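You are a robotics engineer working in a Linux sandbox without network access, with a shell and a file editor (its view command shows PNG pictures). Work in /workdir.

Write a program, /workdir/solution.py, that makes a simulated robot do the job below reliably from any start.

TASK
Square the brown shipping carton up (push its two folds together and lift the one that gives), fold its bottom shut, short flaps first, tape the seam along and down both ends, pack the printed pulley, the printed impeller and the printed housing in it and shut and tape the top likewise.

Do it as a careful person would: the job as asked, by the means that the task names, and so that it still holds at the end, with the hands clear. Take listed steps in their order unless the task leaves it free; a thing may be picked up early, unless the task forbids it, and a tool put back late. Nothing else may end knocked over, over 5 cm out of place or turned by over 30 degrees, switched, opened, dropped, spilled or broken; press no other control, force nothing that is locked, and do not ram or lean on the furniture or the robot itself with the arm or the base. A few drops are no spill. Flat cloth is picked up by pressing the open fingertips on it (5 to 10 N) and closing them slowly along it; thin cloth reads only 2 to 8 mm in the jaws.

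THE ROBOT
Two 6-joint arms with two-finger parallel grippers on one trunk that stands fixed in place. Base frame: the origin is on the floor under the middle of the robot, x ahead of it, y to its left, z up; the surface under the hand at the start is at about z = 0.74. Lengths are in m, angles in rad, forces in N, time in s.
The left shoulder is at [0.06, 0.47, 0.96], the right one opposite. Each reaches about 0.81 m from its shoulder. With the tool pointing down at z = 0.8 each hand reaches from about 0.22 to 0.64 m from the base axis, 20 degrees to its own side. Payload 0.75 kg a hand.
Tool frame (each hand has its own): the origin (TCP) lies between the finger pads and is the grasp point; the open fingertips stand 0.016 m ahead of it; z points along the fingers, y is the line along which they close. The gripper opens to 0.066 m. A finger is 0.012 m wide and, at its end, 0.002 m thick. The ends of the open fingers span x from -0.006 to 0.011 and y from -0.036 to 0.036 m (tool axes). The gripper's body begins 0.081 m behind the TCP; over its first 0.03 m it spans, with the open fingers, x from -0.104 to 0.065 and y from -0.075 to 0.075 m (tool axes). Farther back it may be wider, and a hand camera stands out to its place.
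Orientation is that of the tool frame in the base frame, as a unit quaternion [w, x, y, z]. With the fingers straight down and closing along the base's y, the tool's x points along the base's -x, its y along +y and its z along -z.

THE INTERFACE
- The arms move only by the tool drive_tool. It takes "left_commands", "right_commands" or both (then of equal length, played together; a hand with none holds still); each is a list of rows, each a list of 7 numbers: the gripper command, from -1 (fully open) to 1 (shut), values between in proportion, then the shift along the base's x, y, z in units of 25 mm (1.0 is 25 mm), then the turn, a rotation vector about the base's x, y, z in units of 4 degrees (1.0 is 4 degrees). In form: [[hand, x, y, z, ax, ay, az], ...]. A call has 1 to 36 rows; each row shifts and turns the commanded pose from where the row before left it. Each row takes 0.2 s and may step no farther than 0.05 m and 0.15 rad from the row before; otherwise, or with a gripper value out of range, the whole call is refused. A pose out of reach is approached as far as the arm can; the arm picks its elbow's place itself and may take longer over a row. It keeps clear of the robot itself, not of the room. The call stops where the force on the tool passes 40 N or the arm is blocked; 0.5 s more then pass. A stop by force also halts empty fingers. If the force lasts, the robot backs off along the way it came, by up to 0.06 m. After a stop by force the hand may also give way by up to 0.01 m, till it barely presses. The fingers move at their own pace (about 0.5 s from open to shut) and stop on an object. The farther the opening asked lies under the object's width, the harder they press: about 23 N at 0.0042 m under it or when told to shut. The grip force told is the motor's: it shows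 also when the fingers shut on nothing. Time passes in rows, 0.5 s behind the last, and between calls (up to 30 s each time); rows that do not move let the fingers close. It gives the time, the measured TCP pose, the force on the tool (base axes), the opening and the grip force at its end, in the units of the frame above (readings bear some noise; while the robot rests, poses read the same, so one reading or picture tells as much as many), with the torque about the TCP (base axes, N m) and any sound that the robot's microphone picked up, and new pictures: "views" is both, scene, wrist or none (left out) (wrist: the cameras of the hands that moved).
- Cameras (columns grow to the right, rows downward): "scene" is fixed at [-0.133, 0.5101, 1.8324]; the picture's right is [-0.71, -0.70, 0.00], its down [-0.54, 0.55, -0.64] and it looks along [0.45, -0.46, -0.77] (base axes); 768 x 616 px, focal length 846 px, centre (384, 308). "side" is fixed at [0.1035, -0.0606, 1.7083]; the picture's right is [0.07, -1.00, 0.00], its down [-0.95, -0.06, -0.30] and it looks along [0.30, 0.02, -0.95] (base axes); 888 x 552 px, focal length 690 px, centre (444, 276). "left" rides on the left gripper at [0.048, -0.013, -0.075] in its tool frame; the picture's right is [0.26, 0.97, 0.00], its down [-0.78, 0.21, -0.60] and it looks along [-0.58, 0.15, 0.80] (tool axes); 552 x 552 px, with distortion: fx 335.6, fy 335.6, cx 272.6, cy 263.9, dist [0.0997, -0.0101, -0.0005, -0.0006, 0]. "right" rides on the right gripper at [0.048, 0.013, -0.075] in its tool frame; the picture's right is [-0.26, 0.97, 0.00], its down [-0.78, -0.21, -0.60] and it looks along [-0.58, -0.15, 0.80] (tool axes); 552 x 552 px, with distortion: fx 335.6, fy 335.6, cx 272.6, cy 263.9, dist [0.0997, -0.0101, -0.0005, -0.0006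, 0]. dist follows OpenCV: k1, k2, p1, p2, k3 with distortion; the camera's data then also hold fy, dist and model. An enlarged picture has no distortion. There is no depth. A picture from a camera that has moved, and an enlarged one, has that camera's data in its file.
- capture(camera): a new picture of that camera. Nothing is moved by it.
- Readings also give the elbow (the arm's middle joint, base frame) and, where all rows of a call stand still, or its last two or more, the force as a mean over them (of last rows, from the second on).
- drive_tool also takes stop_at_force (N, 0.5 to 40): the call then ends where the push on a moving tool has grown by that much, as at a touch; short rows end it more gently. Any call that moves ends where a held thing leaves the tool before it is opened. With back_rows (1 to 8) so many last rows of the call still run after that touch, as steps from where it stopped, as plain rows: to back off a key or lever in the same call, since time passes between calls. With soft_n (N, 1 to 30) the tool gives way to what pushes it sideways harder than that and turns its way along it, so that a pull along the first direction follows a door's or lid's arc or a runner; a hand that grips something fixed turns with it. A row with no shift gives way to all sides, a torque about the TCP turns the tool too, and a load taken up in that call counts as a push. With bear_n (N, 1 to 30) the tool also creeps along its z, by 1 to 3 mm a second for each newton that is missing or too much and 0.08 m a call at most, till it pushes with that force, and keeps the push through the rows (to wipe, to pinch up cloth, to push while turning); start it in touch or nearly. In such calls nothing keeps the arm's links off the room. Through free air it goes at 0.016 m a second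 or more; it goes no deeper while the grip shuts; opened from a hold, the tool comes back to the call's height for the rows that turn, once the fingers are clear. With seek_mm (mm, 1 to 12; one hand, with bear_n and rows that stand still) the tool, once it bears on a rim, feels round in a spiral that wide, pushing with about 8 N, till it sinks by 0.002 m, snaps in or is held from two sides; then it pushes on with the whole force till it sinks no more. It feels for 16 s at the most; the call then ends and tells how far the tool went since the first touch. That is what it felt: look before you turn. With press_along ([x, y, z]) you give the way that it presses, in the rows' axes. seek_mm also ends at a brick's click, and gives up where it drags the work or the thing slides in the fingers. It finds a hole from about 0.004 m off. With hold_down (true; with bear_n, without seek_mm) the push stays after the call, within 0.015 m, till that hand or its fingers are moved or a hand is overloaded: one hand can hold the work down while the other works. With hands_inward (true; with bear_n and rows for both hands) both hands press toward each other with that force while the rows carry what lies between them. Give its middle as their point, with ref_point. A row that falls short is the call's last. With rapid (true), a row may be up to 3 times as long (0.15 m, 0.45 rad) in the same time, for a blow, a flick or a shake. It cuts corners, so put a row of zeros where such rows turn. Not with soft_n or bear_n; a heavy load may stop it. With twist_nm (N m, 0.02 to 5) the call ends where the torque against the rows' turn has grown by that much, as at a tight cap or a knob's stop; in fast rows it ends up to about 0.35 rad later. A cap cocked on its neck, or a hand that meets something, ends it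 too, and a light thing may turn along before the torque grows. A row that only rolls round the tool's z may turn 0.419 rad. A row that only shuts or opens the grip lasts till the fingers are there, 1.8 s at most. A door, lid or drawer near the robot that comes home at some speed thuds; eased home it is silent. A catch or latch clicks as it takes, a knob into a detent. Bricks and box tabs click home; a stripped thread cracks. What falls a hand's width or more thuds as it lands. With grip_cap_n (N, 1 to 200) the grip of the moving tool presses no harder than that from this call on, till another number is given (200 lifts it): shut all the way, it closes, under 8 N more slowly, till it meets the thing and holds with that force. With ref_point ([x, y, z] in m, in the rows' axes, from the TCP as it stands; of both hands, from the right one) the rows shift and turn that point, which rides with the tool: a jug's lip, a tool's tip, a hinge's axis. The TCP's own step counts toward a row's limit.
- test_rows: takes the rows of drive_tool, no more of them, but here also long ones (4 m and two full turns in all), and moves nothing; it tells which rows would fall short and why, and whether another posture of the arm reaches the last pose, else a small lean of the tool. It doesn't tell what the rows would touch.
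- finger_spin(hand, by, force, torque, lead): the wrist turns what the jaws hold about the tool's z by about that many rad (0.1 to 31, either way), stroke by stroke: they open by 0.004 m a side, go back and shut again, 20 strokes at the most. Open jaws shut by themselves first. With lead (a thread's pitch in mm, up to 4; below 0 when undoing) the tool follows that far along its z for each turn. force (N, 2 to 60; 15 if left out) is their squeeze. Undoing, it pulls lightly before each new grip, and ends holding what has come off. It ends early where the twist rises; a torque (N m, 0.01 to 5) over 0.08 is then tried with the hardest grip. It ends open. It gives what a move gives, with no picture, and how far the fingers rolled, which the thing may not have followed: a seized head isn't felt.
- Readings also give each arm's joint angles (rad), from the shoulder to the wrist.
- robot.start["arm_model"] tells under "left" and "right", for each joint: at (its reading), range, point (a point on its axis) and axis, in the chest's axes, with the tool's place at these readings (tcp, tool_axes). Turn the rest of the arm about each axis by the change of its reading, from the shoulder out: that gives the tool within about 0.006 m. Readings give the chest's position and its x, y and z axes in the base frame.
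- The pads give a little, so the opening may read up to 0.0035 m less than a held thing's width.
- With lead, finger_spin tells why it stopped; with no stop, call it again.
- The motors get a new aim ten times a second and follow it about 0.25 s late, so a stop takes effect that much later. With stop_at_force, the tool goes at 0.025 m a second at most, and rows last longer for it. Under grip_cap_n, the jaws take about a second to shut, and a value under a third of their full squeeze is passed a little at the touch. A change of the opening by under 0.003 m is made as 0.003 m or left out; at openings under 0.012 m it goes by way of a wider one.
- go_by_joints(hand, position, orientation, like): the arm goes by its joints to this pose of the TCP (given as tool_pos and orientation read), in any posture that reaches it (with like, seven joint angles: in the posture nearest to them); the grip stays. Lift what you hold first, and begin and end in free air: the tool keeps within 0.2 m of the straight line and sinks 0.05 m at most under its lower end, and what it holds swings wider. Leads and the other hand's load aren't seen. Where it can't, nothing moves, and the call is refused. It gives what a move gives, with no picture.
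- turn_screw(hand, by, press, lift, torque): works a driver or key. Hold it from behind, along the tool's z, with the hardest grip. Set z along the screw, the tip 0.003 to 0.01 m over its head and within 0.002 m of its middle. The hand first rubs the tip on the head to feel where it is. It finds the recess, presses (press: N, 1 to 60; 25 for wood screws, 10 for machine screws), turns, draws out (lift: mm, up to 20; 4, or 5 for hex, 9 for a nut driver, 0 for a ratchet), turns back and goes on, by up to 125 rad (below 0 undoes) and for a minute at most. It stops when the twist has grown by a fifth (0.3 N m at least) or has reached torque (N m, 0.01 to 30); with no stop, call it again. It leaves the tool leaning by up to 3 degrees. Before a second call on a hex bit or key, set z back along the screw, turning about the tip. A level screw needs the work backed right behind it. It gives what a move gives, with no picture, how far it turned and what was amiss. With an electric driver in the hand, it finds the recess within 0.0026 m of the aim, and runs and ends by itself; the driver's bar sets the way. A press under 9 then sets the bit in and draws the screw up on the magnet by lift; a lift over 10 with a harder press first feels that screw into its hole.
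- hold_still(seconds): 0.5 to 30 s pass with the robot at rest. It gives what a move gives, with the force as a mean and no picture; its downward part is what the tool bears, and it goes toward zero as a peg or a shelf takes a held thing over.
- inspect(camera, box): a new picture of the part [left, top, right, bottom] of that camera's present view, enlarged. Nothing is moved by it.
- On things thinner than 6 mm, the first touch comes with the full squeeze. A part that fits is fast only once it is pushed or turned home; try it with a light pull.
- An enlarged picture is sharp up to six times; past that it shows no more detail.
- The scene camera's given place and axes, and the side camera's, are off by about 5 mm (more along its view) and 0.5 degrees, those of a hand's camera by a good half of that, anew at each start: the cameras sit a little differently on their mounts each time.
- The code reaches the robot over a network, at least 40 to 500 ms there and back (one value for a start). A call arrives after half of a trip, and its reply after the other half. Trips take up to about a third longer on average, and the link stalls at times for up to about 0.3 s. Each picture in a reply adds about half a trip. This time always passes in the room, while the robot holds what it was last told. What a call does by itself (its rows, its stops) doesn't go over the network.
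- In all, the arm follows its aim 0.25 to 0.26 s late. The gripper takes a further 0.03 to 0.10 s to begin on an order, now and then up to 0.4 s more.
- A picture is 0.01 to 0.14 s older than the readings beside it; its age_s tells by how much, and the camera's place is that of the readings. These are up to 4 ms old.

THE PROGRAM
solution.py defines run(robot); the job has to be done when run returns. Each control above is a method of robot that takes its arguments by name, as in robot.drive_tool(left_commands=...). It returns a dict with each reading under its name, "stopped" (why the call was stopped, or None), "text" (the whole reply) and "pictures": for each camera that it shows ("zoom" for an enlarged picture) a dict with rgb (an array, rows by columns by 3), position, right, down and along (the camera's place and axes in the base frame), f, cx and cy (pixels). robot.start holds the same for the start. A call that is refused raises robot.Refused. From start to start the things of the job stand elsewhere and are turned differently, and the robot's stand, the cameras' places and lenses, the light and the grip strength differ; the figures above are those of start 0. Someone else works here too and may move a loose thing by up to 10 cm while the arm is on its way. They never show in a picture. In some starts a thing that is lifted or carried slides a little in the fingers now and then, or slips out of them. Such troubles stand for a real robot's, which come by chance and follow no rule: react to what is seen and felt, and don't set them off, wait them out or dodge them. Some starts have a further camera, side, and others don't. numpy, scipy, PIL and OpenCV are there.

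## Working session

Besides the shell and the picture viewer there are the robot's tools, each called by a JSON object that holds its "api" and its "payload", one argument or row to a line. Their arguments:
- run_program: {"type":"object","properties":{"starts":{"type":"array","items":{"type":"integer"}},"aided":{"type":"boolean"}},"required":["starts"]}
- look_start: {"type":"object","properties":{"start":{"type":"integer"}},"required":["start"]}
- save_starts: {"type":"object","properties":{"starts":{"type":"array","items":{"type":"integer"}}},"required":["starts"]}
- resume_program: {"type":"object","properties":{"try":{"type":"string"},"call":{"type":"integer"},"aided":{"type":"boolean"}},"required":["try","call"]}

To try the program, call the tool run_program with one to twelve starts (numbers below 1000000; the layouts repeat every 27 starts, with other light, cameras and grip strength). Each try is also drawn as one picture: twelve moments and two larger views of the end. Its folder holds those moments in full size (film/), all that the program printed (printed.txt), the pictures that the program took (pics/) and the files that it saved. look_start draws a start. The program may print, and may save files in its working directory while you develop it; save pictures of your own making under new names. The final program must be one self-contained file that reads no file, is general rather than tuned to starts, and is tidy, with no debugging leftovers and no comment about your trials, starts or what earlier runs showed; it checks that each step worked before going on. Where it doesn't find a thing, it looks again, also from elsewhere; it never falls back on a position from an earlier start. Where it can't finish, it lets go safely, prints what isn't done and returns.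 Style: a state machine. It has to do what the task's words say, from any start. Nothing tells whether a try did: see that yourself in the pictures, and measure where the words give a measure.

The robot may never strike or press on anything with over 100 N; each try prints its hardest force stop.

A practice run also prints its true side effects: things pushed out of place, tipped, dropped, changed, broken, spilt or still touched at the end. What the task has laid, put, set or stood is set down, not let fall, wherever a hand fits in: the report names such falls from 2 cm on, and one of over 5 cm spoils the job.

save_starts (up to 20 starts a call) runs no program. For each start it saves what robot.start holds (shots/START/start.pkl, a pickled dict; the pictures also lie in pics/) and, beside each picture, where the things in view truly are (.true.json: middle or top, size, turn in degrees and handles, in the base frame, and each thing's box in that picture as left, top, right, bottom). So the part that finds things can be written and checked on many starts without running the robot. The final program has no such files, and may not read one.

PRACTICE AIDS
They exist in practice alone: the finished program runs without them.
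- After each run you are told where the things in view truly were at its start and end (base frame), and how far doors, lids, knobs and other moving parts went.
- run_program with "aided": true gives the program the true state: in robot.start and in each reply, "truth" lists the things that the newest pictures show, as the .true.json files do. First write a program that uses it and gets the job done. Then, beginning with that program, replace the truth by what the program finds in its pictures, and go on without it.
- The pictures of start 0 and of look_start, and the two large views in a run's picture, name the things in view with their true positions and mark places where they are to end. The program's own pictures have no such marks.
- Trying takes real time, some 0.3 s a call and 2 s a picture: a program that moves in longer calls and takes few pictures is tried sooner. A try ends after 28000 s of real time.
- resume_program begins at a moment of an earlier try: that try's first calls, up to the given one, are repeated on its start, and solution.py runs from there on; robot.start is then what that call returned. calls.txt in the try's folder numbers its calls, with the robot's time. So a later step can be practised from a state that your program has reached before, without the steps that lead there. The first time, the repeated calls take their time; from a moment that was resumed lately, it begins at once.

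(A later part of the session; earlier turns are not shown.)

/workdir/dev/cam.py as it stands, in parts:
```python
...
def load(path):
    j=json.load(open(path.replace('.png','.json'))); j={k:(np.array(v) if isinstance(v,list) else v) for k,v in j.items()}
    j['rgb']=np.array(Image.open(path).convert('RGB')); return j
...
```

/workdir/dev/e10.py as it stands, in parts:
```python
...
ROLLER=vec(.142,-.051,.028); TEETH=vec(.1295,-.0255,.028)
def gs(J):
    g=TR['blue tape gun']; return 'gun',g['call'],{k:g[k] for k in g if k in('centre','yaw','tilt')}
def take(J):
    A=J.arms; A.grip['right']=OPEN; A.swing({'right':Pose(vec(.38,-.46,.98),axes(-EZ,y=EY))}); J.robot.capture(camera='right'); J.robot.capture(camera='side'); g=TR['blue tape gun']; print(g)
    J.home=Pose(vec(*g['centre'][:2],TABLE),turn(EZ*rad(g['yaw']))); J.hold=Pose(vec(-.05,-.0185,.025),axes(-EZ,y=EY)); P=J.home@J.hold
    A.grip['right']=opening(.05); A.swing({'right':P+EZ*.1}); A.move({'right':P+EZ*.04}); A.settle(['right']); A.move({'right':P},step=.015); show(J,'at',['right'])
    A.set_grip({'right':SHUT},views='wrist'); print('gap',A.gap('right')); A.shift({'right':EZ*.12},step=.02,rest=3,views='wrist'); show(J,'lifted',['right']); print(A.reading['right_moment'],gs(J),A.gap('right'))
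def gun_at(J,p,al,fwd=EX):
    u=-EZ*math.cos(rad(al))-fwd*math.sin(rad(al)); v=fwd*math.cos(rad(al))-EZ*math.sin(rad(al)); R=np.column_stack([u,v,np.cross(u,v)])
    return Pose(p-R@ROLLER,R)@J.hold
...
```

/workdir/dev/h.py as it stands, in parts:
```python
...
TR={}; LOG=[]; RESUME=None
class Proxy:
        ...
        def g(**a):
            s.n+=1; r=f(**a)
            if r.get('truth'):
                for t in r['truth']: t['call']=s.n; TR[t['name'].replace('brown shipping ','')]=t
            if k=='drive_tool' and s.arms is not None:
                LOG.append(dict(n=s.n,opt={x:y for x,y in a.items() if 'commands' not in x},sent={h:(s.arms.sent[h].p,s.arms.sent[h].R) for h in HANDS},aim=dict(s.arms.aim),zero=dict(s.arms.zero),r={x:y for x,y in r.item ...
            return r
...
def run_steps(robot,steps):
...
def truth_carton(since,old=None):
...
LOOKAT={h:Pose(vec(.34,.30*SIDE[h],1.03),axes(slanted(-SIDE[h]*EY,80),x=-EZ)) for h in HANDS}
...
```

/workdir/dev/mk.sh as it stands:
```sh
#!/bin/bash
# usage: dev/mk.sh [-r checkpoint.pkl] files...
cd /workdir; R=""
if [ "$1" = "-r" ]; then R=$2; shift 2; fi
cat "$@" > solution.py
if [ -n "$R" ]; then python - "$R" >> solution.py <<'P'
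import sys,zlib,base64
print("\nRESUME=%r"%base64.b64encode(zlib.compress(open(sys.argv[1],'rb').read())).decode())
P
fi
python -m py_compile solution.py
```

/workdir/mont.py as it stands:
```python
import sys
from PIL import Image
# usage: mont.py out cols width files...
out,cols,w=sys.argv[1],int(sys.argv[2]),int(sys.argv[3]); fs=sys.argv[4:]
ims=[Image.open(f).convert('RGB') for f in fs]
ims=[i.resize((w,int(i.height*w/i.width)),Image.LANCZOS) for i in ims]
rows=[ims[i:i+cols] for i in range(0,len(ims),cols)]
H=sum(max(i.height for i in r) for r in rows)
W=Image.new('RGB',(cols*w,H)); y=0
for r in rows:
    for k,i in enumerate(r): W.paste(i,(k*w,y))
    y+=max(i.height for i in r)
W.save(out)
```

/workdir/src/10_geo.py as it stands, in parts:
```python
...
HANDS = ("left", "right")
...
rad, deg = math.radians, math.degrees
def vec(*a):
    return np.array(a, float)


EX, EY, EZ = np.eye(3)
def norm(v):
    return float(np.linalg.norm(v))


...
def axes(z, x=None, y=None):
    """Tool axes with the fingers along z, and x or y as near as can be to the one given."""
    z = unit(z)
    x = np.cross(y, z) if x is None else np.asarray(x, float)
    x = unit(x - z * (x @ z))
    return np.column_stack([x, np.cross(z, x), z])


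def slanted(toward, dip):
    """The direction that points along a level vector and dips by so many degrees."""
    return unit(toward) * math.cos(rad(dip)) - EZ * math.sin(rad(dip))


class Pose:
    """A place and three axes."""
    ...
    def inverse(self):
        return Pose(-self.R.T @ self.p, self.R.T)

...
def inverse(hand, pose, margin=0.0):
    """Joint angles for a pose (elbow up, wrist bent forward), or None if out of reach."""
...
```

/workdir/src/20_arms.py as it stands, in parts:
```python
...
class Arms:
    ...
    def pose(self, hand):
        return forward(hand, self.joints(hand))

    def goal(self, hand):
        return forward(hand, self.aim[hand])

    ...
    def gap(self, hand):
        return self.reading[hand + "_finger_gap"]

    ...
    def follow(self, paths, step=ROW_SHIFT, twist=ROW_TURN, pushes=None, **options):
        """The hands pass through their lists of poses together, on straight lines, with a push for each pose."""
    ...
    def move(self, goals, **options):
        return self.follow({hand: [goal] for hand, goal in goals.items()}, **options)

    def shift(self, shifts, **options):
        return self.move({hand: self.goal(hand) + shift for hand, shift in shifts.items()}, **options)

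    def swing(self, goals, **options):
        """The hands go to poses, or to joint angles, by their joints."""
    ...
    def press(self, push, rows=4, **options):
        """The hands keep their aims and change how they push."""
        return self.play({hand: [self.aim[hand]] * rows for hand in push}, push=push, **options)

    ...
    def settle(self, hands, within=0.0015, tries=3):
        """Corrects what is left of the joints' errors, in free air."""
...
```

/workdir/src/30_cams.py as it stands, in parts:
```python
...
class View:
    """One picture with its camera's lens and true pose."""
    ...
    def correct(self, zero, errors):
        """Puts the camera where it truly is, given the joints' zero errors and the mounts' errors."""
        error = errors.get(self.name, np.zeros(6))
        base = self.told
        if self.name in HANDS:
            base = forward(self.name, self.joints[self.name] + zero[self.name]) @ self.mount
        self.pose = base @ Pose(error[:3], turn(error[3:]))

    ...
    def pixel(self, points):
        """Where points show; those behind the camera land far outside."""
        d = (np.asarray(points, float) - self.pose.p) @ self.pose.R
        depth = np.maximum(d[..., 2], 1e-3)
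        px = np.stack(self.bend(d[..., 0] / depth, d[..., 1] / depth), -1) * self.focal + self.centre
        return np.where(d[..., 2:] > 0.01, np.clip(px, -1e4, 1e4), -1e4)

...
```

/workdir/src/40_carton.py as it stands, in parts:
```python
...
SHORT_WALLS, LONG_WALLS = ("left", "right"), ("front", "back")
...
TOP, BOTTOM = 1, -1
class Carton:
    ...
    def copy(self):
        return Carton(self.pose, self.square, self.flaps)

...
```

```bash
cd /workdir
python - <<'P'
s=open('dev/e10.py').read()
s=s.replace("J.robot.capture(camera='right'); J.robot.capture(camera='side'); g=TR['blue tape gun']; print(g)","g=dict(centre=[.424,-.485],yaw=8)")
s=s.replace("    g=TR['blue tape gun']; return 'gun',g['call'],{k:g[k] for k in g if k in('centre','yaw','tilt')}","    g=TR.get('blue tape gun'); return g and ('gun',g['call'],[g[k] for k in g if k in('centre','yaw','tilt')],(J.arms.pose('right')@J.hold.inverse()@vec(0,0,.029)).round(3))")
open('dev/e10.py','w').write(s)
P
dev/mk.sh -r runs/033_start15/ck_138_long.pkl src/*.py dev/h.py dev/e10.py
```

```text
(no output)
```

{"api": "resume_program", "payload": {
  "try": "033_start15",
  "call": 138,
  "aided": true
}}

```text
start 15: the program ran to its end; ended at 234 s after 15 calls; force stops 0; side effects: order carton back bottom is still touched; order carton front bottom is still touched; order gun is still touched; picture: runs/034_start15/film.png
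truly, at the start (base frame, m): brown shipping carton middle [0.37, -0.095, 0.742], turned -90.0 degrees; printed pulley middle [0.282, 0.121, 0.755], turned -2.0 degrees; brown shipping carton inside top [0.325, -0.095, 0.818], turned -90.0 degrees; printed impeller middle [0.585, 0.117, 0.754], turned 124.0 degrees; printed housing middle [0.429, 0.256, 0.757], turned -140.0 degrees; brown shipping carton left wall middle [0.37, -0.06, 0.748], turned to 2.0 degrees (shut 90.0, open 0.0); brown shipping carton left bottom flap middle [0.285, -0.06, 0.748], turned to 0.0 degrees (shut 90.0, open 0.0); brown shipping carton front bottom flap middle [0.281, -0.095, 0.742], turned to 0.0 degrees (shut 90.0, open 0.0); brown shipping carton back wall middle [0.37, -0.245, 0.751], turned to 178.0 degrees (shut 90.0, open 0.0); brown shipping carton back bottom flap middle [0.281, -0.245, 0.751], turned to 0.0 degrees (shut 90.0, open 0.0); brown shipping carton left top flap middle [0.455, -0.06, 0.748], turned to 0.0 degrees (shut 90.0, open 0.0); brown shipping carton front top flap middle [0.459, -0.095, 0.742], turned to 0.0 degrees (shut 90.0, open 0.0); brown shipping carton right wall middle [0.37, -0.28, 0.744], turned to 2.0 degrees (shut 90.0, open 0.0); brown shipping carton back top flap middle [0.459, -0.245, 0.751], turned to 0.0 degrees (shut 90.0, open 0.0); brown shipping carton right bottom flap middle [0.285, -0.28, 0.744], turned to -0.0 degrees (shut 90.0, open 0.0); brown shipping carton right top flap middle [0.455, -0.28, 0.744], turned to -0.0 degrees (shut 90.0, open 0.0)
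truly, at the end (base frame, m): brown shipping carton middle [0.378, 0.047, 0.866], turned -178.0 degrees; printed pulley middle [0.308, 0.424, 0.755], turned 60.0 degrees; brown shipping carton inside top [0.381, -0.029, 0.911], turned -178.0 degrees; printed impeller middle [0.585, 0.117, 0.754], turned 124.0 degrees; printed housing middle [0.324, 0.523, 0.757], turned 180.0 degrees; brown shipping carton right bottom flap middle [0.304, -0.034, 0.912], turned to 91.6 degrees (shut 90.0, open 0.0); brown shipping carton back bottom flap middle [0.376, -0.068, 0.917], turned to 89.8 degrees (shut 90.0, open 0.0); brown shipping carton front bottom flap middle [0.379, 0.009, 0.917], turned to 90.4 degrees (shut 90.0, open 0.0); blue tape gun middle [0.53, 0.019, 1.017], turned 76.0 degrees; brown shipping carton right wall middle [0.266, -0.034, 0.866], turned to 87.5 degrees (shut 90.0, open 0.0); brown shipping carton back wall middle [0.378, -0.106, 0.866], turned to 92.5 degrees (shut 90.0, open 0.0); brown shipping carton left bottom flap middle [0.451, -0.025, 0.911], turned to 93.1 degrees (shut 90.0, open 0.0); brown shipping carton left wall middle [0.489, -0.025, 0.866], turned to 87.5 degrees (shut 90.0, open 0.0); brown shipping carton right top flap middle [0.266, -0.034, 0.781], turned to 0.0 degrees (shut 90.0, open 0.0); brown shipping carton front top flap middle [0.378, 0.047, 0.778], turned to 0.9 degrees (shut 90.0, open 0.0); brown shipping carton back top flap middle [0.378, -0.106, 0.778], turned to 0.6 degrees (shut 90.0, open 0.0)
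truly, parts that move: brown shipping carton left wall turns from 90 (shut) to 0 (open) degrees: 2 at the start, 2 to 87.5 on the way, 87.5 at the end; brown shipping carton left bottom flap turns from 90 (shut) to 0 (open) degrees: 0 at the start, 0 to 93.1 on the way, 93.1 at the end; brown shipping carton front bottom flap turns from 90 (shut) to 0 (open) degrees: 0 at the start, 0 to 90.4 on the way, 90.4 at the end; brown shipping carton back wall turns from 90 (shut) to 0 (open) degrees: 178 at the start, 92.5 to 178 on the way, 92.5 at the end; brown shipping carton back bottom flap turns from 90 (shut) to 0 (open) degrees: 0 at the start, -1.4 to 90.3 on the way, 89.8 at the end; brown shipping carton left top flap turns from 90 (shut) to 0 (open) degrees: 0 at the start, 0 to 0 on the way, 0 at the end; brown shipping carton front top flap turns from 90 (shut) to 0 (open) degrees: 0 at the start, 0 to 1.2 on the way, 0.9 at the end; brown shipping carton right wall turns from 90 (shut) to 0 (open) degrees: 2 at the start, 2 to 87.5 on the way, 87.5 at the end
at #142 t=220 r p[ 0.376 -0.511  0.764] miss[-1 -1 -1] F[2 0 2] 
gap 0.0216
lifted #144 t=224 r p[ 0.376 -0.512  0.882] miss[-1 -2 -3] F[ 0  1 -9] 
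[-0.2, 0.11, -0.08] ('gun', 144, [[0.421, -0.484, 0.852], 9.0, 38], array([ 0.423, -0.486,  0.885])) 0.0216
ready #150 t=233 l p[ 0.346 -0.033  0.936] miss[-3 -1  0] F[ 1  0 23] r p[ 0.505 -0.023  1.061] miss[ 1 -2 -2] F[ 8  5 -6] 
 #153 C[ 0.378 -0.029  0.866] x[1.   0.04 0.  ] z[ 0.  0. -1.] sq=88 bot(f,l,b,r)=[90, 93, 90, 92] top=[1, 0, 1, 0]
[-0.17, 0.06, -0.12] ('gun', 153, [[0.53, 0.019, 1.017], 76.0, 127], array([ 0.536, -0.026,  1.018])) 0.0216
```

```bash
cd /workdir && d=$(ls -d runs/* | tail -1); ls $d/ck*; python mont.py pics/m.png 3 500 $(ls $d/pics/*.png | tail -5) $d/film/11*
```

```text
runs/034_start15/ck_144_take.pkl
runs/034_start15/ck_153_ready.pkl
```

View /workdir/pics/m.png

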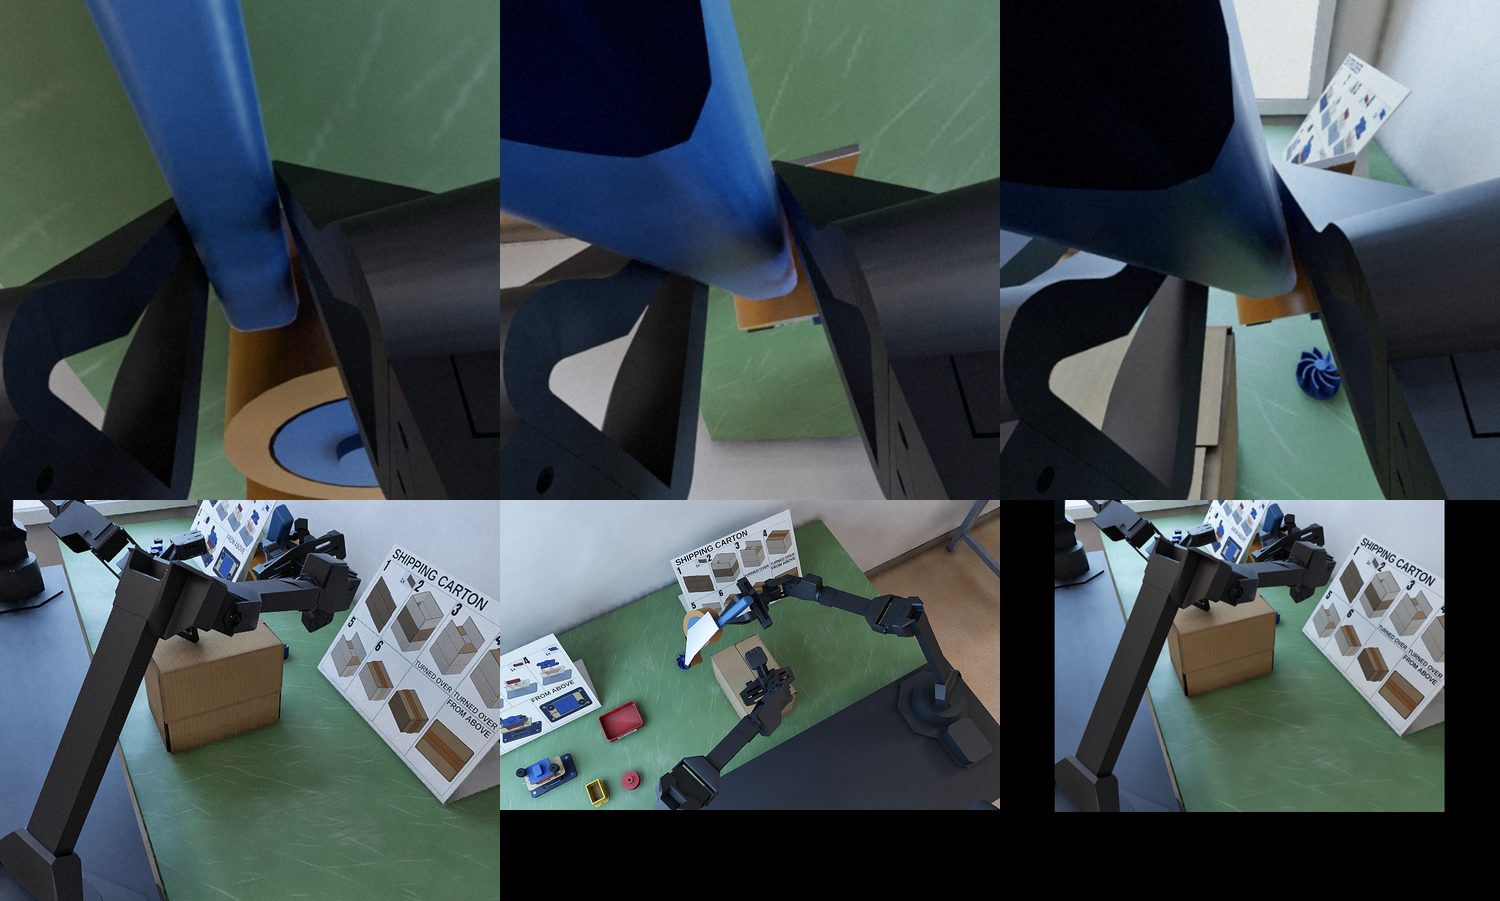

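```bash
cd /workdir
cat >> dev/h.py <<'P'
def ring(c,r,z): return np.array([[c[0]+r*math.cos(t),c[1]+r*math.sin(t),z] for t in np.linspace(0,2*math.pi,25)])
def gun_lines(G):
    L=[ring((.0355,.009),.054,z) for z in(.004,.053)]+[ring((.142,-.051),.012,z) for z in(.004,.053)]+[np.array([[.1295,-.0255,.004],[.1295,-.0255,.053]]),np.array([[-.153,-.0185,.029],[-.033,-.0185,.029]])]
    return [G@l for l in L]
def snap(J,cam,at=None,size=.12,lines=()):
    v=View(cam,J.robot.capture(camera=cam)['pictures'][cam],J.arms) if cam in HANDS or cam not in J.__dict__.setdefault('fixed',{}) or J.fixed[cam] is None else J.fixed[cam]
    v.correct(J.arms.zero,J.errors)
    if cam not in HANDS: J.fixed[cam]=v
    im=v.rgb.copy(); px=v.pixel
    if at is not None:
        H,W=im.shape[:2]; c=v.pixel(at); r=size*v.focal[0]/norm(at-v.pose.p); b=np.clip([c[0]-r,c[1]-r,c[0]+r,c[1]+r],0,[W,H,W,H]).astype(int)
        z=View('zoom',J.robot.inspect(camera=cam,box=b.tolist())['pictures']['zoom'],J.arms); z.pose=(v.pose@v.told.inverse())@z.told; im=z.rgb.copy(); px=z.pixel
    for l in lines: cv2.polylines(im,[px(l).round().astype(np.int32)],False,(255,0,255),1,cv2.LINE_AA)
    cv2.imwrite('ov_%03d.png'%J.robot.n,im[...,::-1])
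P
cat > dev/e12.py <<'P'
def gun(J): return J.arms.pose('right')@J.hold.inverse()
def rep(J,tag,cam='side',size=.14):
    A=J.arms; G=gun(J); r=G@ROLLER; d=r-J.top; f=J.fwd
    snap(J,cam,r+EZ*.03,size,gun_lines(G)); g=TR.get('blue tape gun'); C=truth_carton(J.robot.n,J.C); J.C=C or J.C
    print(tag,'#%d'%J.robot.n,'roller',(vec(d@f,d@np.cross(EZ,f),d[2])*1e3).round().astype(int),'al %.0f'%deg(math.atan2(-G.R[:,0]@f,-G.R[2,0])),'F',np.round(A.reading['right_ft_force']).astype(int),A.reading['right_moment'],'gap',A.gap('right'),g and g['call']==J.robot.n and (g['yaw'],g['tilt']),C and (C.pose.p.round(3),[round(C.flaps[w,BOTTOM]) for w in LONG_WALLS]),A.reading['stopped'] or '',A.reading.get('sound') or '')
def track(J,pts,step=.012):
    A=J.arms; f=J.fwd
    A.follow({'right':[gun_at(J,J.top+f*x+EZ*z,al,f) for x,z,al,fx,fz in pts]},pushes={'right':[f*fx+EZ*fz for x,z,al,fx,fz in pts]},step=step,twist=.08)
END=.1135; RR=.012
def ready2(J):
    A=J.arms; f=J.fwd; A.shift({'right':EZ*.1+f*.01})
    J.hold=Pose(vec(-.0567,-.0185,.0228),axes(slanted(EX,52),y=EY)); A.load['right']=(3.5,J.hold.inverse()@vec(.02,-.005,.025)); A.contact['right']=J.hold.inverse()@ROLLER
    A.move({'right':gun_at(J,J.top+f*.15+EZ*.03,-15,f)}); track(J,[(.145,-.05,-15,0,0)]); A.settle(['right']); rep(J,'ready'); rep(J,'ready','scene')
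def tape1(J):
    A=J.arms
    track(J,[(END+RR,-.05,-15,0,0),(END+RR,-.05,-15,-3,0)],.006); rep(J,'on wall','scene')
    track(J,[(END+RR,0,-15,-3,0)]+[(END+RR*math.cos(t),RR*math.sin(t),-15,-3*math.cos(t),-5*math.sin(t)) for t in np.radians([30,60,90])]+[(.08,RR,-10,0,-10)]); rep(J,'on top','scene'); rep(J,'on top')
def tape2(J):
    A=J.arms; L=A.goal('left'); A.press({'left':EZ*0}); A.move({'left':L+vec(-.03,.03,.05)}); A.swing({'left':LOOKAT['left']}); rep(J,'left off','left',.1)
    track(J,[(0,RR,-5,0,-10)]); rep(J,'middle','left',.1)
    track(J,[(-.09,RR,-5,0,-10)]); rep(J,'end','left',.14)
def run(robot): run_steps(robot,[ready,ready2,tape1,tape2])
P
dev/mk.sh -r runs/034_start15/ck_153_ready.pkl src/*.py dev/h.py dev/e10.py dev/e12.py
```

```text
(no output)
```

{"api": "resume_program", "payload": {
  "try": "034_start15",
  "call": 153,
  "aided": true
}}

```text
start 15: the program ran to its end; ended at 261 s after 26 calls; force stops 0; side effects: order gun is still touched; picture: runs/035_start15/film.png
truly, at the start (base frame, m): brown shipping carton middle [0.37, -0.095, 0.742], turned -90.0 degrees; printed pulley middle [0.282, 0.121, 0.755], turned -2.0 degrees; brown shipping carton inside top [0.325, -0.095, 0.818], turned -90.0 degrees; printed impeller middle [0.585, 0.117, 0.754], turned 124.0 degrees; printed housing middle [0.429, 0.256, 0.757], turned -140.0 degrees; brown shipping carton left wall middle [0.37, -0.06, 0.748], turned to 2.0 degrees (shut 90.0, open 0.0); brown shipping carton left bottom flap middle [0.285, -0.06, 0.748], turned to 0.0 degrees (shut 90.0, open 0.0); brown shipping carton front bottom flap middle [0.281, -0.095, 0.742], turned to 0.0 degrees (shut 90.0, open 0.0); brown shipping carton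 back wall middle [0.37, -0.245, 0.751], turned to 178.0 degrees (shut 90.0, open 0.0); brown shipping carton back bottom flap middle [0.281, -0.245, 0.751], turned to 0.0 degrees (shut 90.0, open 0.0); brown shipping carton left top flap middle [0.455, -0.06, 0.748], turned to 0.0 degrees (shut 90.0, open 0.0); brown shipping carton front top flap middle [0.459, -0.095, 0.742], turned to 0.0 degrees (shut 90.0, open 0.0); brown shipping carton right wall middle [0.37, -0.28, 0.744], turned to 2.0 degrees (shut 90.0, open 0.0); brown shipping carton back top flap middle [0.459, -0.245, 0.751], turned to 0.0 degrees (shut 90.0, open 0.0); brown shipping carton right bottom flap middle [0.285, -0.28, 0.744], turned to -0.0 degrees (shut 90.0, open 0.0); brown shipping carton right top flap middle [0.455, -0.28, 0.744], turned to -0.0 degrees (shut 90.0, open 0.0)
truly, at the end (base frame, m): brown shipping carton middle [0.377, 0.048, 0.866], turned -178.0 degrees; printed pulley middle [0.308, 0.424, 0.755], turned 60.0 degrees; brown shipping carton inside top [0.381, -0.029, 0.911], turned -178.0 degrees; printed impeller middle [0.585, 0.117, 0.754], turned 124.0 degrees; printed housing middle [0.324, 0.523, 0.757], turned 180.0 degrees; blue tape gun middle [0.33, -0.035, 1.077], turned -3.0 degrees; brown shipping carton right bottom flap middle [0.304, -0.033, 0.912], turned to 91.5 degrees (shut 90.0, open 0.0); brown shipping carton back bottom flap middle [0.376, -0.067, 0.917], turned to 90.3 degrees (shut 90.0, open 0.0); brown shipping carton front bottom flap middle [0.379, 0.01, 0.917], turned to 90.4 degrees (shut 90.0, open 0.0); brown shipping carton left bottom flap middle [0.451, -0.024, 0.911], turned to 93.6 degrees (shut 90.0, open 0.0); brown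 shipping carton right wall middle [0.266, -0.033, 0.866], turned to 87.5 degrees (shut 90.0, open 0.0); brown shipping carton back wall middle [0.378, -0.106, 0.866], turned to 92.5 degrees (shut 90.0, open 0.0); brown shipping carton left wall middle [0.489, -0.024, 0.866], turned to 87.5 degrees (shut 90.0, open 0.0); red scrap tray middle [0.49, 0.38, 0.754], turned -90.0 degrees; brown shipping carton right top flap middle [0.266, -0.033, 0.781], turned to 0.0 degrees (shut 90.0, open 0.0); thumb nut middle [0.424, 0.587, 0.834], turned -90.0 degrees
truly, parts that move: brown shipping carton left wall turns from 90 (shut) to 0 (open) degrees: 2 at the start, 2 to 87.5 on the way, 87.5 at the end; brown shipping carton left bottom flap turns from 90 (shut) to 0 (open) degrees: 0 at the start, 0 to 93.6 on the way, 93.6 at the end; brown shipping carton front bottom flap turns from 90 (shut) to 0 (open) degrees: 0 at the start, 0 to 90.4 on the way, 90.4 at the end; brown shipping carton back wall turns from 90 (shut) to 0 (open) degrees: 178 at the start, 92.5 to 178 on the way, 92.5 at the end; brown shipping carton back bottom flap turns from 90 (shut) to 0 (open) degrees: 0 at the start, 0 to 90.3 on the way, 90.3 at the end; brown shipping carton left top flap turns from 90 (shut) to 0 (open) degrees: 0 at the start, 0 to 0 on the way, 0 at the end; brown shipping carton front top flap turns from 90 (shut) to 0 (open) degrees: 0 at the start, 0 to 1.5 on the way, 1.5 at the end; brown shipping carton right wall turns from 90 (shut) to 0 (open) degrees: 2 at the start, 2 to 87.5 on the way, 87.5 at the end
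ready #161 roller [145   1 -47] al -15 F [-6 -5 -6] [-0.08, 0.22, -0.03] gap 0.0216 (4.0, 90) (array([ 0.378, -0.029,  0.866]), [90, 90])  
ready #163 roller [145   1 -47] al -15 F [-6 -5 -6] [-0.08, 0.22, -0.03] gap 0.0216 (4.0, 90) (array([ 0.378, -0.029,  0.866]), [90, 90])  
on wall #165 roller [127   2 -50] al -15 F [20 10 -2] [-0.42, -0.73, 0.03] gap 0.0219 (4.0, 90) (array([ 0.378, -0.029,  0.866]), [90, 90])  
on top #167 roller [ 87 -11   9] al -11 F [9 5 6] [0.05, -0.32, 0.0] gap 0.0219 (-1.0, 89) (array([ 0.378, -0.029,  0.866]), [90, 90])  
on top #168 roller [ 87 -11   9] al -11 F [9 5 6] [0.05, -0.32, 0.0] gap 0.0219 (-1.0, 89) (array([ 0.378, -0.029,  0.866]), [90, 90])  
left off #173 roller [ 84 -10   9] al -11 F [5 3 4] [0.14, -0.19, 0.0] gap 0.0219 (-2.0, 89) (array([ 0.378, -0.029,  0.866]), [90, 90])  
middle #176 roller [ 12 -10  10] al -7 F [10  6  8] [0.07, -0.04, 0.12] gap 0.0216 (-4.0, 89) (array([ 0.378, -0.029,  0.866]), [90, 90])  
end #179 roller [-79 -10  10] al -7 F [6 5 7] [-0.1, 0.01, -0.01] gap 0.0216 (-3.0, 89) (array([ 0.378, -0.029,  0.866]), [90, 90])
```

```bash
cd /workdir && d=$(ls -d runs/* | tail -1); ls $d/ck*; python mont.py pics/m.png 4 400 $(ls $d/ov*.png)
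```

```text
runs/035_start15/ck_163_ready2.pkl
runs/035_start15/ck_168_tape1.pkl
runs/035_start15/ck_179_tape2.pkl
```

View /workdir/pics/m.png

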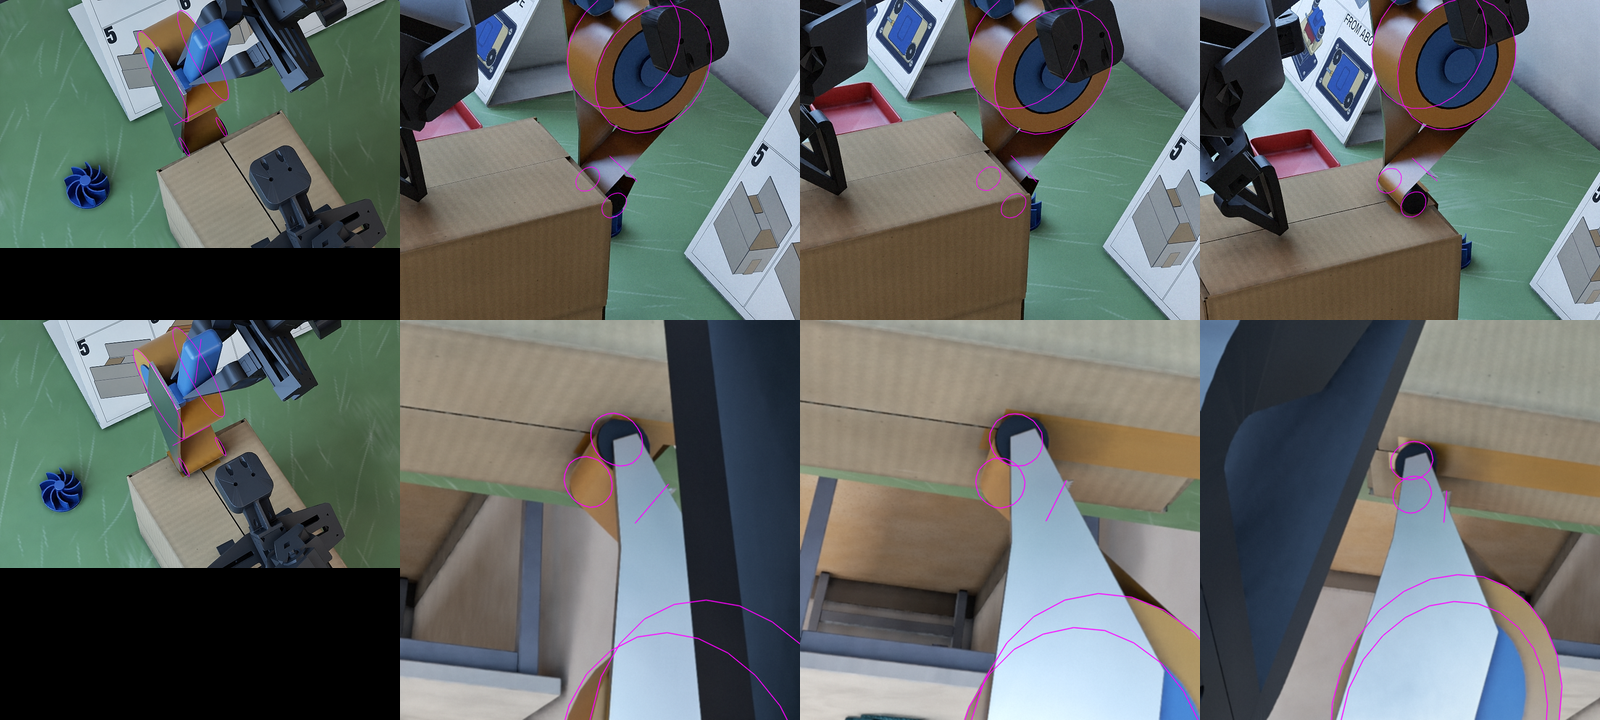

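```bash
cd /workdir; ls; ls src dev runs | head -120
```

```text
__pycache__
dev
mont.py
pics
runs
shots
solution.py
src
start0
summ.py
dev:
a1.py
a2.py
a3.py
a4.py
a5.py
a6.py
a7.py
a8.py
base.py
cam.py
dbg.py
e1.py
e10.py
e11.py
e12.py
e2.py
e3.py
e4.py
e5.py
e6.py
e7.py
e8.py
e9.py
h.py
kin.py
lib.py
mk.sh
p.sh
r1.py
t.py

runs:
003_start0
004_start0
005_start15
006_start15
007_start15
008_start15
009_start15
010_start15
011_start15
012_start15
013_start15
013_start42
014_start15
016_start15
017_start15
018_start15
019_start15
020_start15
021_start15
022_start15
023_start15
024_start15
025_start15
026_start15
027_start15
028_start15
029_start15
030_start15
031_start15
032_start15
033_start15
034_start15
035_start15

src:
10_geo.py
20_arms.py
30_cams.py
40_carton.py
```

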